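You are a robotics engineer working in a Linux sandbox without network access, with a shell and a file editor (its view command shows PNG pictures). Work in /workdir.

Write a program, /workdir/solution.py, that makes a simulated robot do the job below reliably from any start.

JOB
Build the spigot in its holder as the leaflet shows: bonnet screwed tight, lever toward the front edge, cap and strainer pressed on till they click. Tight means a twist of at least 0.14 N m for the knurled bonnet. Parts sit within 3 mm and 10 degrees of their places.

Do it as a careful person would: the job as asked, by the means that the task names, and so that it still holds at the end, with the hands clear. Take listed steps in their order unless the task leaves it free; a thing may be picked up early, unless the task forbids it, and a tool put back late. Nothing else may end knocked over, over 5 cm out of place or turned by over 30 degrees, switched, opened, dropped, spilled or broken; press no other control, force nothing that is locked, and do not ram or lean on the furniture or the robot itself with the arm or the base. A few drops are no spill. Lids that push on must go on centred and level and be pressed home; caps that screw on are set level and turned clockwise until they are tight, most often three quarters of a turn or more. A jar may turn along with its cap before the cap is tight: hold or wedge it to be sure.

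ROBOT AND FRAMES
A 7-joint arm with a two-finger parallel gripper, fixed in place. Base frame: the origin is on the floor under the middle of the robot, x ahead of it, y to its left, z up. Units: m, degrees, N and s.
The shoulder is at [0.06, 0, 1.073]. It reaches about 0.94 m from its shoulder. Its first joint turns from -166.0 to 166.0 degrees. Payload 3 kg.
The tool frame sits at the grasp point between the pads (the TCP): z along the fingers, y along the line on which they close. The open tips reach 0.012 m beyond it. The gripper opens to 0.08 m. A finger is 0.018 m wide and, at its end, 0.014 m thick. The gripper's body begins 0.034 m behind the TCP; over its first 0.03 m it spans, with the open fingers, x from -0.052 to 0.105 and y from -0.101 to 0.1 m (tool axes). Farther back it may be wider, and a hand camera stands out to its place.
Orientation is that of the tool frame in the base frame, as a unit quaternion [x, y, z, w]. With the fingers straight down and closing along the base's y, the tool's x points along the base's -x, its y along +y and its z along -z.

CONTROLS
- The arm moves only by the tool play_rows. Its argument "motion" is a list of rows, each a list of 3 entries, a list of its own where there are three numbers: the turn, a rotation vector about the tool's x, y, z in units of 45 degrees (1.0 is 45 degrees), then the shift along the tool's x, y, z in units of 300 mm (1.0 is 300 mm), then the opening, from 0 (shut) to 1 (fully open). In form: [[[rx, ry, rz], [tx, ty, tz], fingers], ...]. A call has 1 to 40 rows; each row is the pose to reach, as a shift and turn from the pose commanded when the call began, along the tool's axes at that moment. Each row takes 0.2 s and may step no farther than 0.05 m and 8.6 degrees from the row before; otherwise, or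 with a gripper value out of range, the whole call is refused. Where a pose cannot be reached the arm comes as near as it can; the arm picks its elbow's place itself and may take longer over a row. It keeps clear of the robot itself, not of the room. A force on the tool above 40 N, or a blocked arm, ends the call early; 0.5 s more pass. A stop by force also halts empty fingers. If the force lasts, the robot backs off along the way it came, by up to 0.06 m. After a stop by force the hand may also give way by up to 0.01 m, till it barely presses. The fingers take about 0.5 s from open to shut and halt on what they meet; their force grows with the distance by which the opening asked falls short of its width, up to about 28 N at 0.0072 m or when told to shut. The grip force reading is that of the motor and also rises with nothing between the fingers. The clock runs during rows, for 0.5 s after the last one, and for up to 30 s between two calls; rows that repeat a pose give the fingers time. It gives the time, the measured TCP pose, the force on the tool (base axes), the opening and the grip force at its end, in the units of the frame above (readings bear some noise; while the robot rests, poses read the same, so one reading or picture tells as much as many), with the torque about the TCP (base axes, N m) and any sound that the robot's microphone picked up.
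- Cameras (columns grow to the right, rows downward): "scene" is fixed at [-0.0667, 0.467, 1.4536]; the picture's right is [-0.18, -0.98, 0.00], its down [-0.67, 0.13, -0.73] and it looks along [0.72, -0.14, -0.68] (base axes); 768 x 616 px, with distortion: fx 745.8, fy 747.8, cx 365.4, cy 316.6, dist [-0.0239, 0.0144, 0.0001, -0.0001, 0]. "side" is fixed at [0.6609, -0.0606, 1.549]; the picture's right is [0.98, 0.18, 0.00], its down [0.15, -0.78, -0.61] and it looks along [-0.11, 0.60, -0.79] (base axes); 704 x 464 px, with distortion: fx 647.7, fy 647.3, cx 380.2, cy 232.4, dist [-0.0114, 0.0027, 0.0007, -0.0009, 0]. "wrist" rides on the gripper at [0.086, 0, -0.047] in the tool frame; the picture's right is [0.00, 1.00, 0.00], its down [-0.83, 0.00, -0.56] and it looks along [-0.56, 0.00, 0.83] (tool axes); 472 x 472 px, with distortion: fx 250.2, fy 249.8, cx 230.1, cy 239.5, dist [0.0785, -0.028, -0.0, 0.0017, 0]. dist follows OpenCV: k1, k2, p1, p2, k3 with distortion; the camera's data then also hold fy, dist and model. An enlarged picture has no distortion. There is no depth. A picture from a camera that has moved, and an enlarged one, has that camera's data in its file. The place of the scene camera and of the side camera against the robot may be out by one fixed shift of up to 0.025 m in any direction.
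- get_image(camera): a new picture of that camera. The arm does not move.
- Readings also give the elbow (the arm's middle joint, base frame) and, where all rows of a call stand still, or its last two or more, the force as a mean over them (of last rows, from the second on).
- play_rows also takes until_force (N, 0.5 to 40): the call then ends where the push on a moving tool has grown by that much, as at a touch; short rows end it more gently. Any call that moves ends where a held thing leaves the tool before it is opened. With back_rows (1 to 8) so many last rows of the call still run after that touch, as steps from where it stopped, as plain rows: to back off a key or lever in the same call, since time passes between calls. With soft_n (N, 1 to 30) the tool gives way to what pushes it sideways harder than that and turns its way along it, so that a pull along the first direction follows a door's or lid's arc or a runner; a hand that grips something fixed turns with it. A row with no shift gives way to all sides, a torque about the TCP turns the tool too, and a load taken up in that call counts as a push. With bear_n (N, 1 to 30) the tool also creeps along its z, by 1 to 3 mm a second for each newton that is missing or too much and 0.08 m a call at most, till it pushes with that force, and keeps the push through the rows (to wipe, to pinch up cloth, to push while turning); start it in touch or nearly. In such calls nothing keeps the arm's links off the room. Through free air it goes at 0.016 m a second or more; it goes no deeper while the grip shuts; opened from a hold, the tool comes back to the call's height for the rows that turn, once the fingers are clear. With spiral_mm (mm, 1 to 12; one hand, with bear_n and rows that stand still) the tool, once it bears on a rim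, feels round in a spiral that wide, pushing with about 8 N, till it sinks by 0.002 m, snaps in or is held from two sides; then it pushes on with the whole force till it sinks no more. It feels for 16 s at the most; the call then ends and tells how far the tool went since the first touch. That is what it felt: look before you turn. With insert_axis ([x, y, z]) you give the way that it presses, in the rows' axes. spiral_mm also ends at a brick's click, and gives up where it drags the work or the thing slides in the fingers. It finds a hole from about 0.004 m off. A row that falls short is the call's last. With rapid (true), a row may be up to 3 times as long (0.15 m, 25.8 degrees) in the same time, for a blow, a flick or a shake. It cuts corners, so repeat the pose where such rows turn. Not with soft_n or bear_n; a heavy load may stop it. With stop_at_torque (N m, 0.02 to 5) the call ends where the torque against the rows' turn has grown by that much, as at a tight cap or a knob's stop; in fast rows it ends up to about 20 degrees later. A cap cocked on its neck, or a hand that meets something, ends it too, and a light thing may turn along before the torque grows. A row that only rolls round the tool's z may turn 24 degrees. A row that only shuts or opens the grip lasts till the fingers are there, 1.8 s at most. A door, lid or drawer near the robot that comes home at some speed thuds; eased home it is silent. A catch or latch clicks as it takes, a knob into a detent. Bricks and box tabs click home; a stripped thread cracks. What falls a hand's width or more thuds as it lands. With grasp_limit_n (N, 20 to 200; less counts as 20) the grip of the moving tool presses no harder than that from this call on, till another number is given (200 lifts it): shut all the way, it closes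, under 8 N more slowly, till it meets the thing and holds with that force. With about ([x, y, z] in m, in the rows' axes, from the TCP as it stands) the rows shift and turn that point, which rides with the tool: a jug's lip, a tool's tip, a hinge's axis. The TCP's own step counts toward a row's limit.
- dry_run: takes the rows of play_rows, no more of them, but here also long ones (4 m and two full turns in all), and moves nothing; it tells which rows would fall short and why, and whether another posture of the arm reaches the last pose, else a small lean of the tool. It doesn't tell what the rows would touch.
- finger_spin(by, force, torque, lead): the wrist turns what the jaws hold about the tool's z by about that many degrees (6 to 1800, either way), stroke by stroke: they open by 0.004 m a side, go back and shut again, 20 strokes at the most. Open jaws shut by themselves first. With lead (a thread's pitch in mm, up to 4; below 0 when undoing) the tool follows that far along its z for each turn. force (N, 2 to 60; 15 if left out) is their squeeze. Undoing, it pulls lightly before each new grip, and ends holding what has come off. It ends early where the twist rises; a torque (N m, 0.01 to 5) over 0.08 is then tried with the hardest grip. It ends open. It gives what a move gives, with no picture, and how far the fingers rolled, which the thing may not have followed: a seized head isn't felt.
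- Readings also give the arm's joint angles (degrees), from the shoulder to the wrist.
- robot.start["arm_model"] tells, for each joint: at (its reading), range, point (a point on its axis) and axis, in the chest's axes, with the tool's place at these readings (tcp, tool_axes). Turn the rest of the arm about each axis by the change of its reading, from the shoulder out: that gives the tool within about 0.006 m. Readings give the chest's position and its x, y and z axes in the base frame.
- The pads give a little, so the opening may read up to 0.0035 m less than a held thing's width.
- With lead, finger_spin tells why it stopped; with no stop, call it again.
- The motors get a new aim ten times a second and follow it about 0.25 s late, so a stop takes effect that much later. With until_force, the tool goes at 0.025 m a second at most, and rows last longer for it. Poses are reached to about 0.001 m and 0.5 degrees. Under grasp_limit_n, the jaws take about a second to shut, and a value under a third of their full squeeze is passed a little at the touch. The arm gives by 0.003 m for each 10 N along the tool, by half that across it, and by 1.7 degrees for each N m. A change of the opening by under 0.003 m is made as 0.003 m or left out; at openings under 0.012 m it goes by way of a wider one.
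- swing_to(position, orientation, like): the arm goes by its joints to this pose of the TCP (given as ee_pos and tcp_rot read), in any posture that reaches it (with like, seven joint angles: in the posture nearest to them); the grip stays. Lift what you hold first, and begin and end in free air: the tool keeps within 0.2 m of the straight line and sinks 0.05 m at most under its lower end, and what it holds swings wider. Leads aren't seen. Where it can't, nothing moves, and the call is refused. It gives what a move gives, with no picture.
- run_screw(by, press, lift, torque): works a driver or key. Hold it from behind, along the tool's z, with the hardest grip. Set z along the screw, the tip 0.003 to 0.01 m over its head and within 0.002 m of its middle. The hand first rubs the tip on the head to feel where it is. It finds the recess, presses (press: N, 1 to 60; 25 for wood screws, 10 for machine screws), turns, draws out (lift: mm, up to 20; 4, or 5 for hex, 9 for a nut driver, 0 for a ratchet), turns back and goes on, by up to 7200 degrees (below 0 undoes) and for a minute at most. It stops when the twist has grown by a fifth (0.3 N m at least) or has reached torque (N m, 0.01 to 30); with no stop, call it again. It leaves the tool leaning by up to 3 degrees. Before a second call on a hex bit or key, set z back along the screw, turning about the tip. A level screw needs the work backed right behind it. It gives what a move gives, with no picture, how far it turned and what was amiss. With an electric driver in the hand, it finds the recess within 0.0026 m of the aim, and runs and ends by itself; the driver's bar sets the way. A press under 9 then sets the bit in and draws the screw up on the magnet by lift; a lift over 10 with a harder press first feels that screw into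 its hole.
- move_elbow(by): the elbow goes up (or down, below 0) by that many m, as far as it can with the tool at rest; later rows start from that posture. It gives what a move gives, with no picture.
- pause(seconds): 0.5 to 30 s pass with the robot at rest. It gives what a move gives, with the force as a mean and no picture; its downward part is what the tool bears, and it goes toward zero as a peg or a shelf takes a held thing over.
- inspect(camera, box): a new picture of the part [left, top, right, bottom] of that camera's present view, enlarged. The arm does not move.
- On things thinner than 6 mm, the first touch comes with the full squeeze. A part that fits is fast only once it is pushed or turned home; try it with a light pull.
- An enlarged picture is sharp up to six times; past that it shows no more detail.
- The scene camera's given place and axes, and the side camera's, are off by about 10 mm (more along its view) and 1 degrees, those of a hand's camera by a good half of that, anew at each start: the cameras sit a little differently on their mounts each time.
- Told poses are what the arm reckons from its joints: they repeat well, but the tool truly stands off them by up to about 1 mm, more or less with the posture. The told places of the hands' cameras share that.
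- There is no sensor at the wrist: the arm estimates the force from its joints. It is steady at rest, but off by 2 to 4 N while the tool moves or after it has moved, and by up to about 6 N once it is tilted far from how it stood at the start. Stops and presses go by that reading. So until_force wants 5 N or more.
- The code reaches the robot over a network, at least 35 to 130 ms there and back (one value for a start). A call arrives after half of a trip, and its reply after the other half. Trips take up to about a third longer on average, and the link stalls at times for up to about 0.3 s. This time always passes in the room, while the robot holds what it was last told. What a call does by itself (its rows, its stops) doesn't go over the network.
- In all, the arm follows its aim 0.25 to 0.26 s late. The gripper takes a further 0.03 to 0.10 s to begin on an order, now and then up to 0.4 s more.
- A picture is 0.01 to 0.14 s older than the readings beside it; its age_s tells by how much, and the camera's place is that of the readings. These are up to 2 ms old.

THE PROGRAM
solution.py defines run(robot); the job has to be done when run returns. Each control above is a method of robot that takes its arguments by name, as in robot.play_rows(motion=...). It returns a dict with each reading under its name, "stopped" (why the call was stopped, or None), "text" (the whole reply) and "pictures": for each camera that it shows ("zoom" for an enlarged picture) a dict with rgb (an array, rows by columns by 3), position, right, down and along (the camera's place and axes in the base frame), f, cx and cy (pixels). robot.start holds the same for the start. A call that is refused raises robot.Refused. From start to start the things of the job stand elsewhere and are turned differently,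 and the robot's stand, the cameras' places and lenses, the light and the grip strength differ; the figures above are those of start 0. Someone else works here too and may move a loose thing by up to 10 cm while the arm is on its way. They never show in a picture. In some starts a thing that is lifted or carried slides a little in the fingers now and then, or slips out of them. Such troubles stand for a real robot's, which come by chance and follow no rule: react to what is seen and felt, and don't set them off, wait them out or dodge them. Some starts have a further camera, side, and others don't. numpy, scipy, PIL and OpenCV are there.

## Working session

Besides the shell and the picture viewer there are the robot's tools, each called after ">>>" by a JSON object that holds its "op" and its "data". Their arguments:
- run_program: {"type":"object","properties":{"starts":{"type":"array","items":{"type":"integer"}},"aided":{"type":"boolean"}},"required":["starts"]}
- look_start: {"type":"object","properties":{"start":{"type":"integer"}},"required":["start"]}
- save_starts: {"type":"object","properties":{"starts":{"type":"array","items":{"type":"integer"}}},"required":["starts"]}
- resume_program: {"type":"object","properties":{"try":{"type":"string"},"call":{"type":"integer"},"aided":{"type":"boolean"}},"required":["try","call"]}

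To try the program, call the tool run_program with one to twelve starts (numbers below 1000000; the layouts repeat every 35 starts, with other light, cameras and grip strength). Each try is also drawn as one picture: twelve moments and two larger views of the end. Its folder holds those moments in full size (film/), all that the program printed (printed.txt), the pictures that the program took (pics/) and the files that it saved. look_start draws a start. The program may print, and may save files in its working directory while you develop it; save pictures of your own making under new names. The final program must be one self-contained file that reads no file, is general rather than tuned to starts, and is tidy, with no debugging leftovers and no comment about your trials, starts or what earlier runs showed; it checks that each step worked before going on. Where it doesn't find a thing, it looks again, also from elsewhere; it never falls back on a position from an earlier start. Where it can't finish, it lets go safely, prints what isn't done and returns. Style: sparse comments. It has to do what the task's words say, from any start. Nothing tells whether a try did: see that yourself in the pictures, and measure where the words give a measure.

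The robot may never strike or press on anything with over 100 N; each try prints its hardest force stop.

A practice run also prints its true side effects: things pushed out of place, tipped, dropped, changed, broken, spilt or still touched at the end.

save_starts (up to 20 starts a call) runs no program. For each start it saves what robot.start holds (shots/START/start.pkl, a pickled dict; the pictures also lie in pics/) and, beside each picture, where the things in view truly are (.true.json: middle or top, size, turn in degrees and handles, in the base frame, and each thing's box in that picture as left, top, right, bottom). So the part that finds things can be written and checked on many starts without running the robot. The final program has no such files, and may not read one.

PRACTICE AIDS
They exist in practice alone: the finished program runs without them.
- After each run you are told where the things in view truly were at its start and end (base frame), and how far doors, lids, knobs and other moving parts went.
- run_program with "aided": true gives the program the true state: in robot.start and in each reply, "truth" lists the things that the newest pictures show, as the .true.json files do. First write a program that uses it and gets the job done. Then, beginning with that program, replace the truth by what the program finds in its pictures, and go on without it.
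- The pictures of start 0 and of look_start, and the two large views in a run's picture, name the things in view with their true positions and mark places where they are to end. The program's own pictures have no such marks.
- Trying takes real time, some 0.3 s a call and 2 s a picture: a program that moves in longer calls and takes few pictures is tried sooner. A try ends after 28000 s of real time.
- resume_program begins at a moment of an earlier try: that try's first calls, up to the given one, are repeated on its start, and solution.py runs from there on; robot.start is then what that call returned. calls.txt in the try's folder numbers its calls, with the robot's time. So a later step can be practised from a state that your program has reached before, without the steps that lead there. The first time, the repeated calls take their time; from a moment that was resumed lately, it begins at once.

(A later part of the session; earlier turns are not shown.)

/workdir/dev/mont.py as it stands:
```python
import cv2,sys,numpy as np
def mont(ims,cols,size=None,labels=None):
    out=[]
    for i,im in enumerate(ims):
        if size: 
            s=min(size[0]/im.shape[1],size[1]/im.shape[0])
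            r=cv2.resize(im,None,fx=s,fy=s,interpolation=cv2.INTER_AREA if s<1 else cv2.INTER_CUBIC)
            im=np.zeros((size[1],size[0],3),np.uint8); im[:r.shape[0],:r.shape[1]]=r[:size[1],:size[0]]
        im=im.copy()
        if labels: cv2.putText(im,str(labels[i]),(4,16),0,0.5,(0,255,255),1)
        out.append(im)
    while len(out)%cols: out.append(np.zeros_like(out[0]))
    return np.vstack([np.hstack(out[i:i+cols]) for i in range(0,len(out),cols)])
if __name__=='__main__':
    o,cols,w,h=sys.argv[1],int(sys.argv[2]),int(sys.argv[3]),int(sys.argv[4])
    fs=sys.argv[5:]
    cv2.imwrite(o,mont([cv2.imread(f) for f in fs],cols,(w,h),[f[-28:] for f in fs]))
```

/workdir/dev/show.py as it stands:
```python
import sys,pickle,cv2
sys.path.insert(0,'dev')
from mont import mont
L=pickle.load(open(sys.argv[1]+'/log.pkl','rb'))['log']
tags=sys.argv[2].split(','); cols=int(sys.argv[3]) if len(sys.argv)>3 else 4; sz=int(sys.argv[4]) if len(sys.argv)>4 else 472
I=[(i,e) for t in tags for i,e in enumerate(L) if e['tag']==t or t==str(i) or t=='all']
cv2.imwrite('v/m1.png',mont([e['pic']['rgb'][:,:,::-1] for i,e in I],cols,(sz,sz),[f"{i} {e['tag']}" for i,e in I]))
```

View /workdir/v/m1.png

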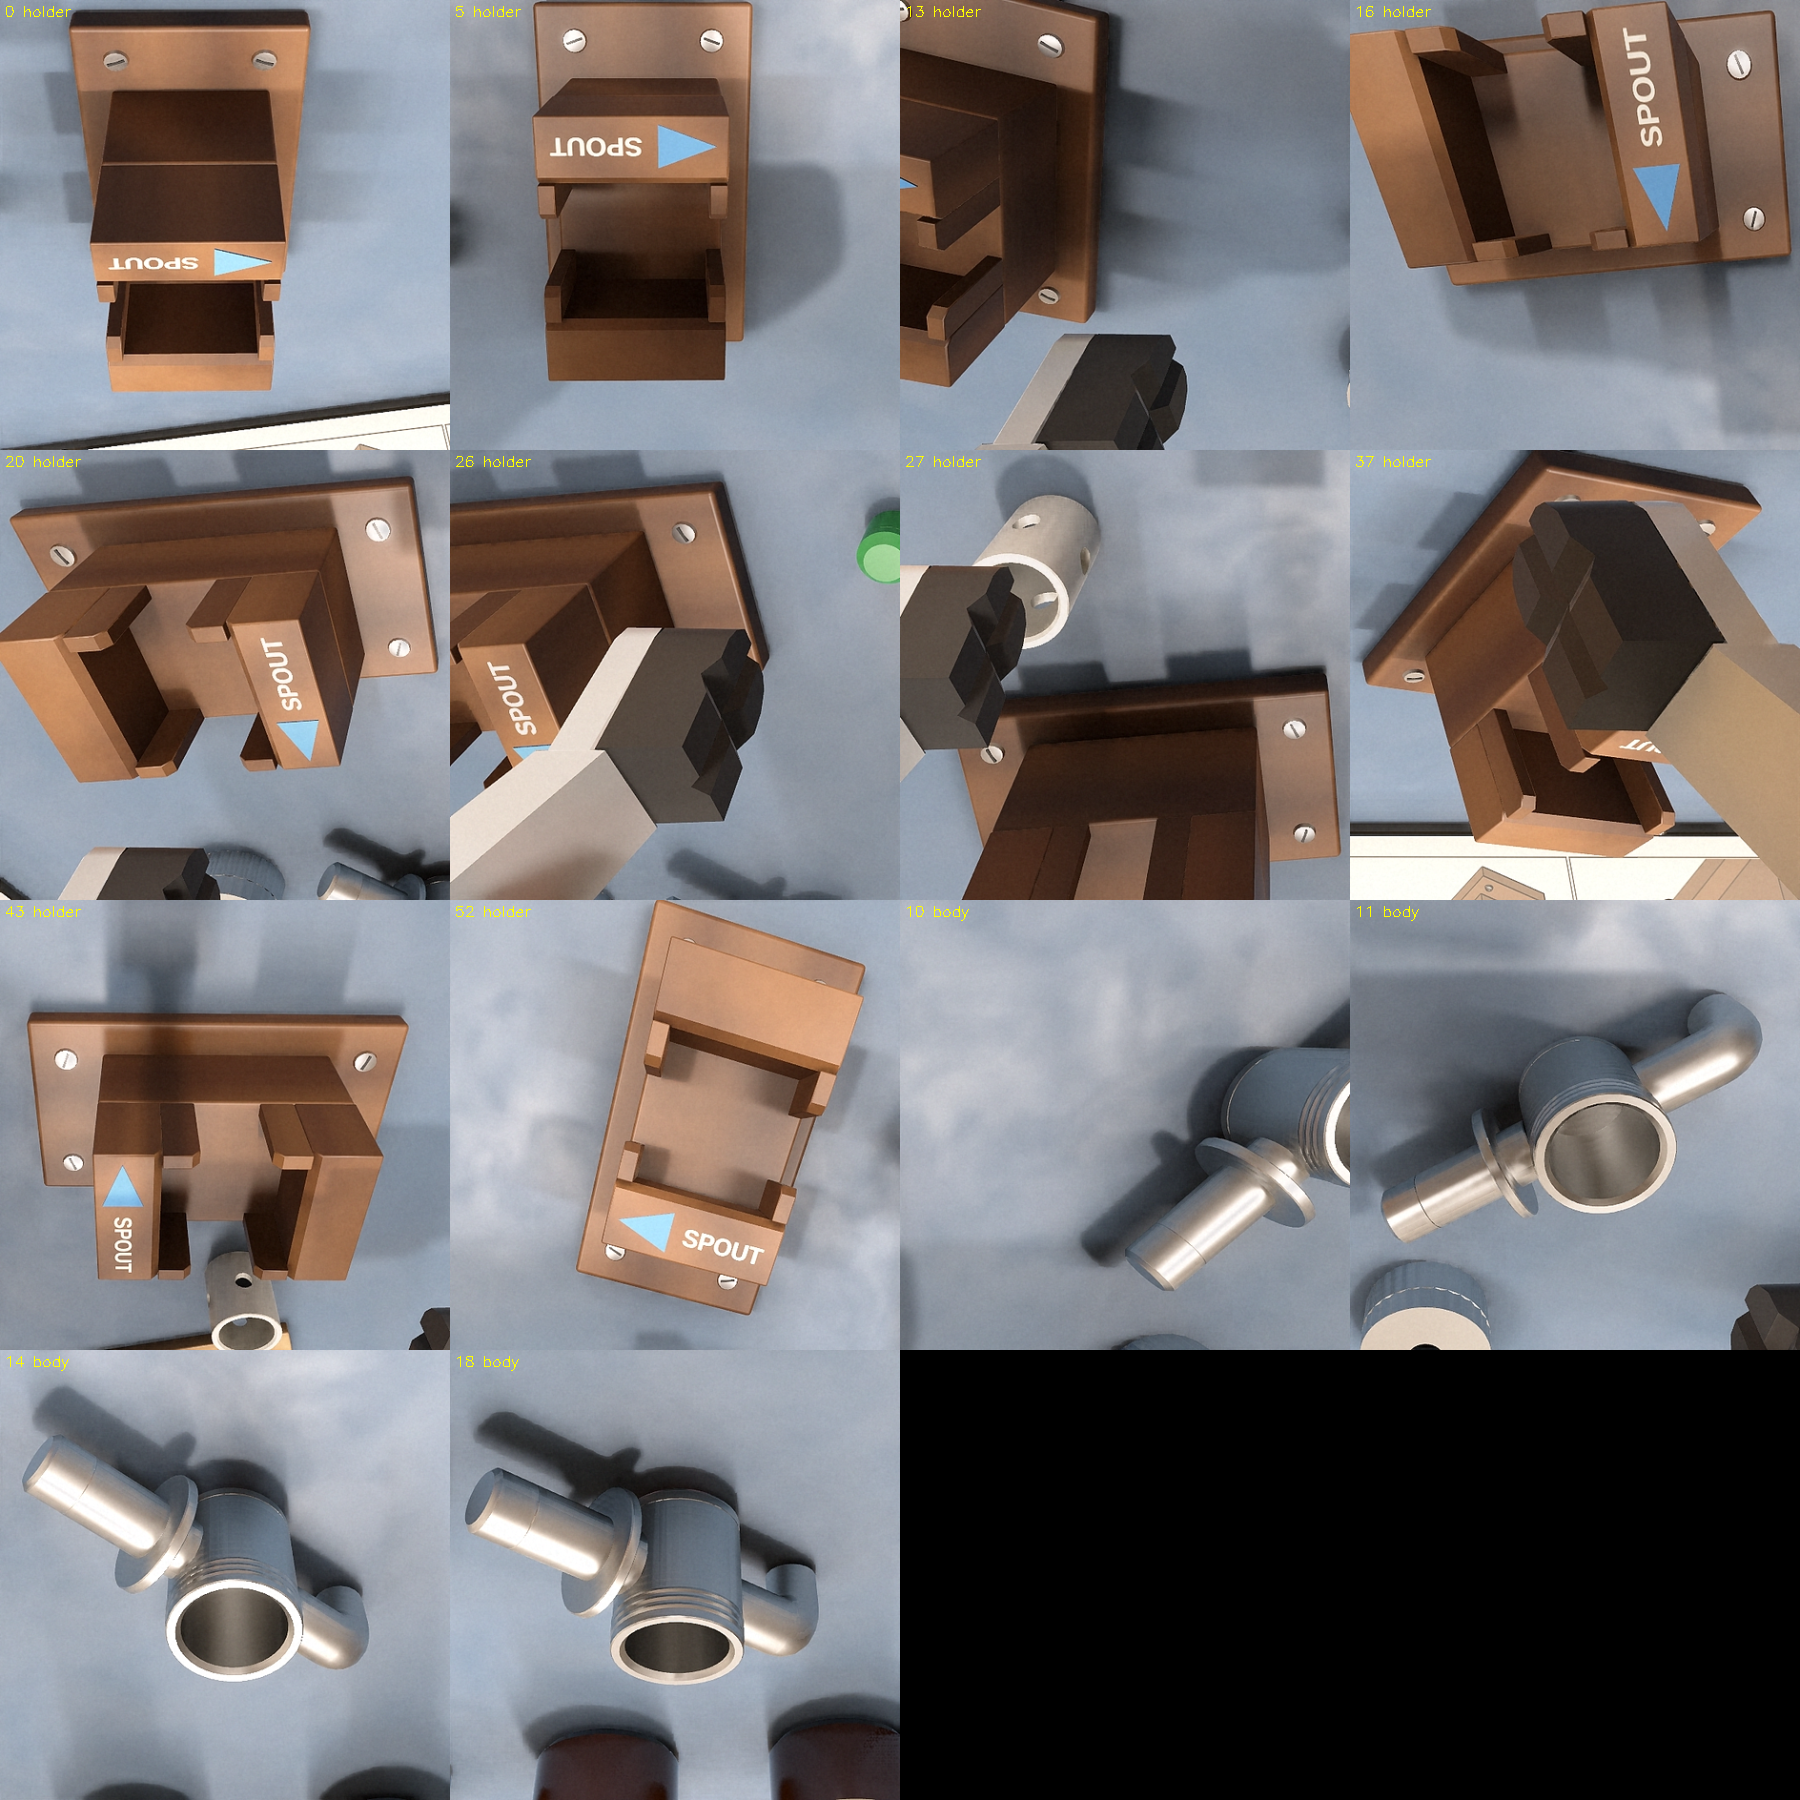

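```bash
cd /workdir; python3 dev/show.py runs/007_start0 core,lever,seal,gasket,strainer 6 320; cp v/m1.png v/m2.png;  python3 dev/show.py runs/007_start0 liner,cap,bonnet,finger,fingers 7 270
```

```text
(no output)
```

View /workdir/v/m2.png

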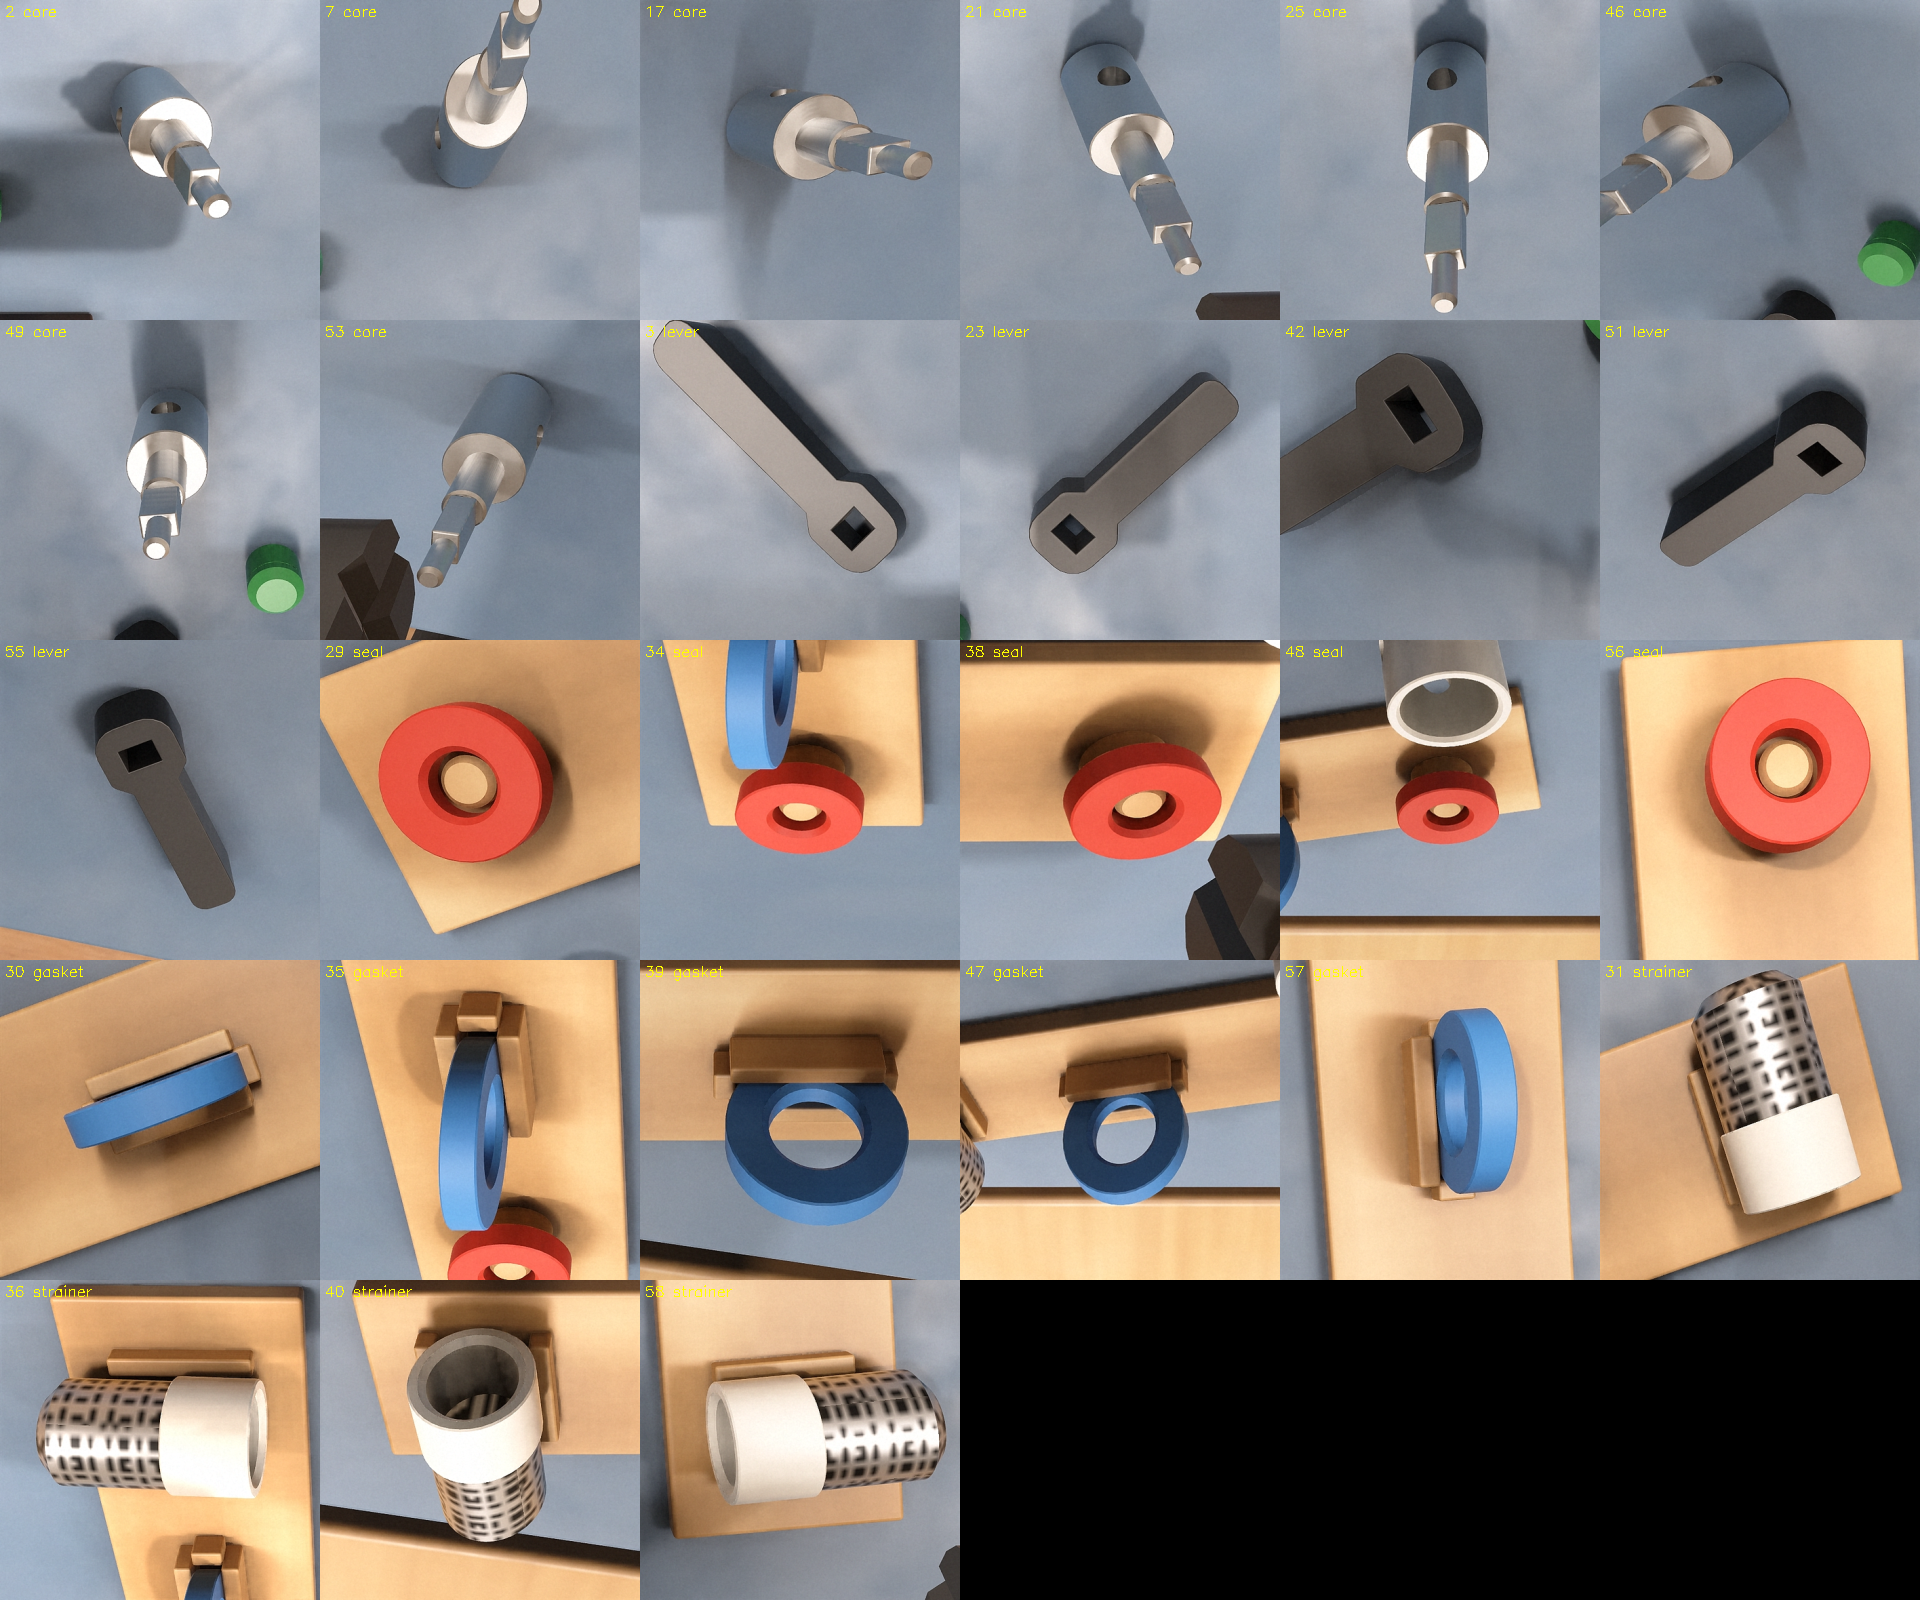

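View /workdir/v/m1.png

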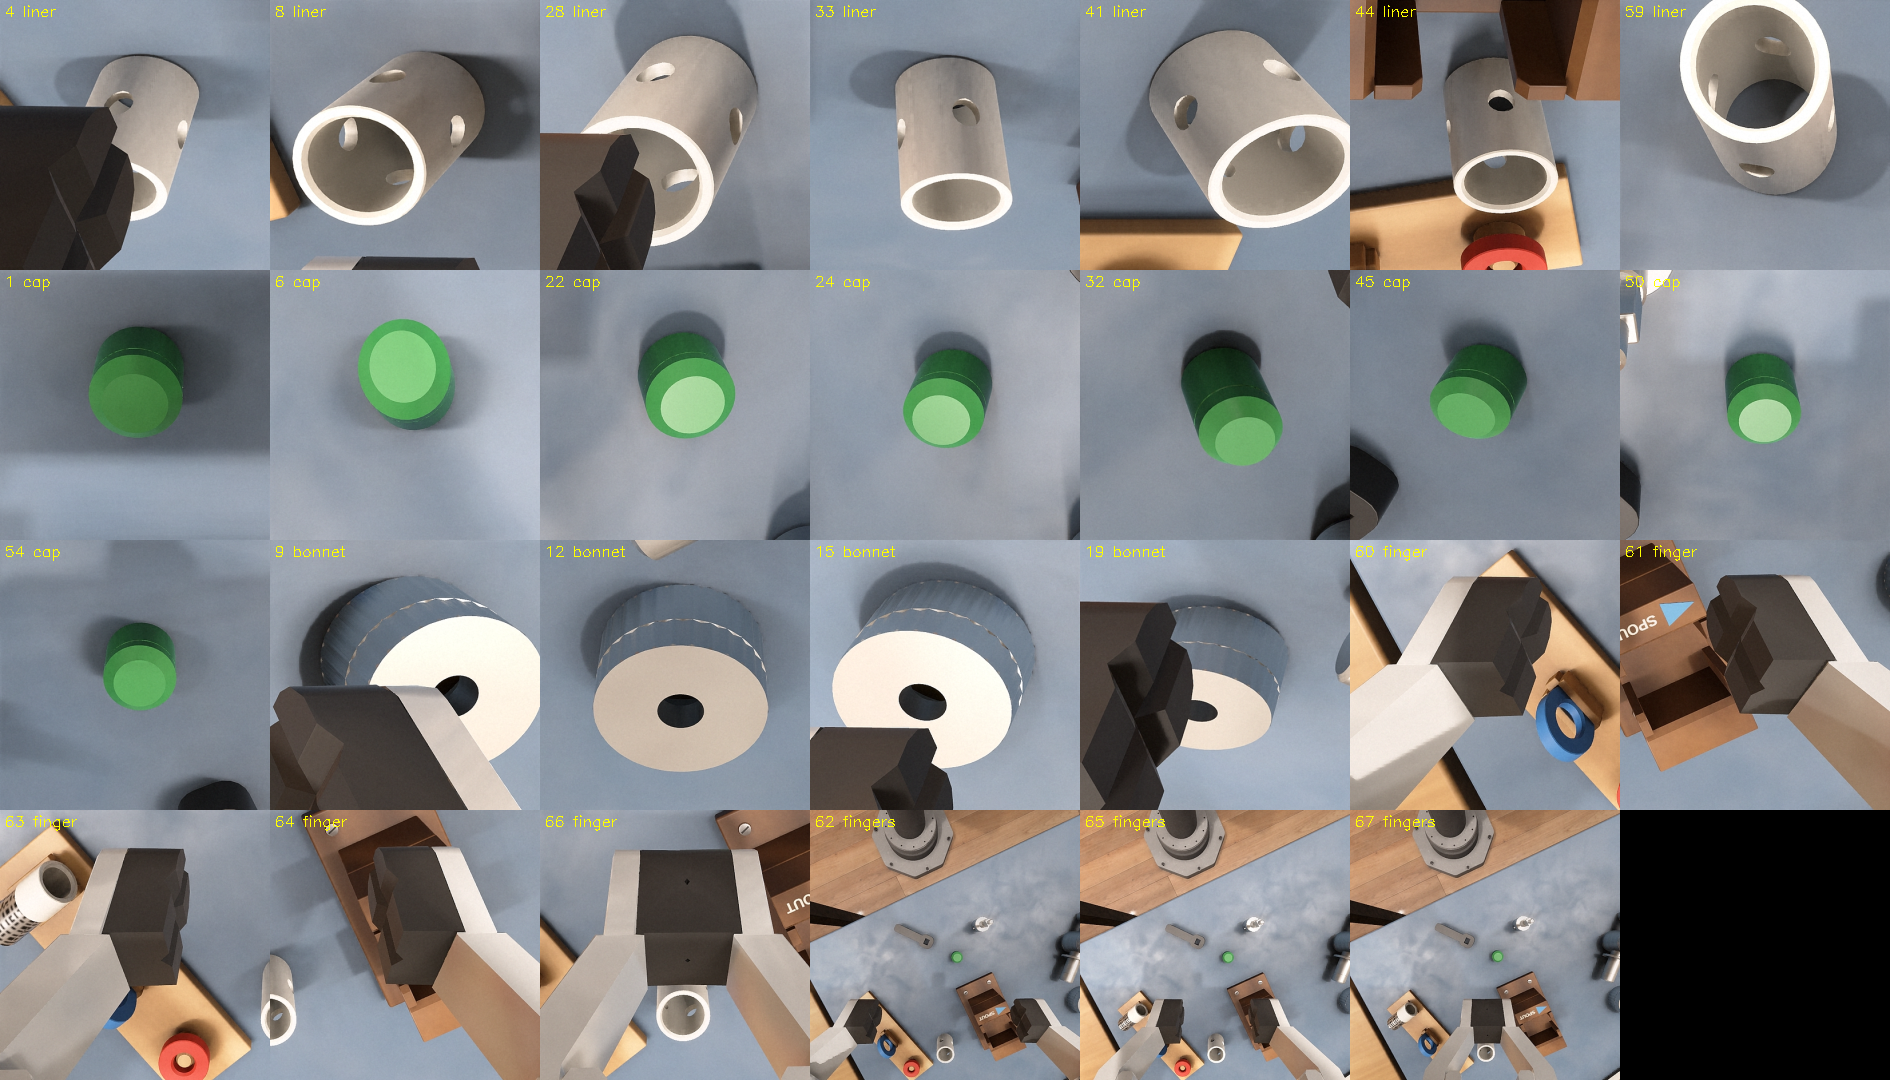

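```bash
cd /workdir; cat > dev/ba0.py <<'E'
import pickle,numpy as np
from scipy.optimize import least_squares
from scipy.spatial.transform import Rotation as Rot
L=pickle.load(open('runs/007_start0/log.pkl','rb'))['log']
O={0:((0,0),dict(sfp=(116,61),sfm=(264,60),tip=(272,263),tf=(214,249),tb=(214,276),fop=(90,243),fom=(286,243),bop=(108,390),bom=(273,390),bfp=(113,91),bfm=(270,90),pfp=(70,25),pfm=(310,24),smp=(101,165),smm=(279,164))),
5:((450,0),dict(sfp=(574,40),sfm=(711,40),tip=(716,147),tf=(658,125),tb=(657,168),fop=(533,116),fom=(728,116),fip=(533,178),fim=(727,178),bop=(548,380),bom=(725,379),bfp=(569,79),bfm=(716,79))),
43:((0,900),dict(sfm=(66,1059),sfp=(73,1162),sbm=(365,1061),tip=(123,1165),tf=(104,1206),tb=(139,1205),fom=(94,1154),fop=(96,1279),fim=(158,1154),fip=(154,1279),bim=(316,1155),bom=(382,1155),bop=(347,1279),bip=(294,1279),bfm=(104,1055),pfm=(30,1023),smm=(99,1104),flf=(194,1104),flb=(259,1104))),
52:((450,900),dict(sfm=(615,1251),sfp=(727,1281),tip=(619,1220),tf=(666,1252),tb=(675,1213),fom=(602,1242),fop=(769,1286),bom=(670,937),bop=(862,997),bim=(653,1012),bip=(844,1066))),
20:((0,450),dict(sfp=(377,529),sfm=(399,648),sbp=(62,554),tip=(310,760),tb=(277,721),tf=(319,720),fop=(302,618),fom=(340,764),bom=(80,782),pfp=(414,484),smp=(319,571))),
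16:((1350,0),dict(sfp=(1739,63),sfm=(1754,218),tip=(1670,231),tb=(1633,167),tf=(1679,164),fom=(1698,241),bom=(1409,267))),
27:((900,450),dict(sfp=(1294,729),sfm=(1304,833),sbp=(992,754),bfp=(1256,728),pfp=(1326,683)))}
names=sorted(n for n in {n for o in O.values() for n in o[1]} if sum(n in o[1] for o in O.values())>1)
def cam(i,x):
    c=L[i]['pic']; C=np.array([c['right'],c['down'],c['along']]).T
    return C@Rot.from_rotvec(x[:3]).as_matrix(), c['position']*1000+C@x[3:6], c
def res(x):
    P=dict(zip(names,x[6:].reshape(-1,3))); r=[]
    for i,(o,d) in O.items():
        C,p,c=cam(i,x)
        for n,uv in d.items():
            if n in P:
                y=C.T@(P[n]-p); uv=(np.array(uv)-o+.5)*472/450-.5
                r+=[c['cx']+c['f']*y[0]/y[2]-uv[0],c['cy']+c['f']*y[1]/y[2]-uv[1]]
    return np.array(r)
s=least_squares(res,np.r_[np.zeros(6),np.tile([600,476,770],len(names))],loss='soft_l1')
print(s.x[:6],np.degrees(s.x[:3]),np.std(s.fun))
P=dict(zip(names,s.x[6:].reshape(-1,3)))
c=(P['fop']+P['fom']+P['bop']+P['bom'])/4; e=P['bop']+P['bom']-P['fop']-P['fom']; a=np.arctan2(e[1],e[0])-np.pi/2
print(c,np.degrees(a)); c[2]=740
for n in names: print(n,np.round(Rot.from_euler('z',-a).apply(P[n]-c),1))
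E
python3 dev/ba0.py
```

```text
[ 4.26047146e-03  6.28134183e-03  2.84652577e-03 -2.80597732e+00
  3.32709023e+00  6.22136583e+00] [0.24410703 0.35989438 0.16309391] 1.1334365781330598
[593.68545541 473.20292635 795.16424279] -44.929267646186176
bfm [-21.8 -33.6   7.8]
bfp [ 21.7 -33.8   8.3]
bim [-22.2  18.8  55.6]
bip [23.  20.1 54. ]
bom [-22.1  33.7  55.4]
bop [22.1 34.1 54.8]
fim [-21.7 -18.9  54.8]
fip [ 22.8 -18.8  54.1]
fom [-21.9 -33.7  55.3]
fop [ 21.9 -34.1  55.3]
pfm [-31.5 -55.1   5.4]
pfp [ 31.6 -55.6   5.2]
sbp [21.2 44.1  9.5]
sfm [-20.  -45.    7.7]
sfp [ 20.1 -45.    8. ]
smm [-22.  -33.7  33.8]
smp [ 21.9 -34.3  34. ]
tb [ -5.9 -22.   55.8]
tf [ -6.  -31.9  55.8]
tip [-19.1 -27.   55.9]
```

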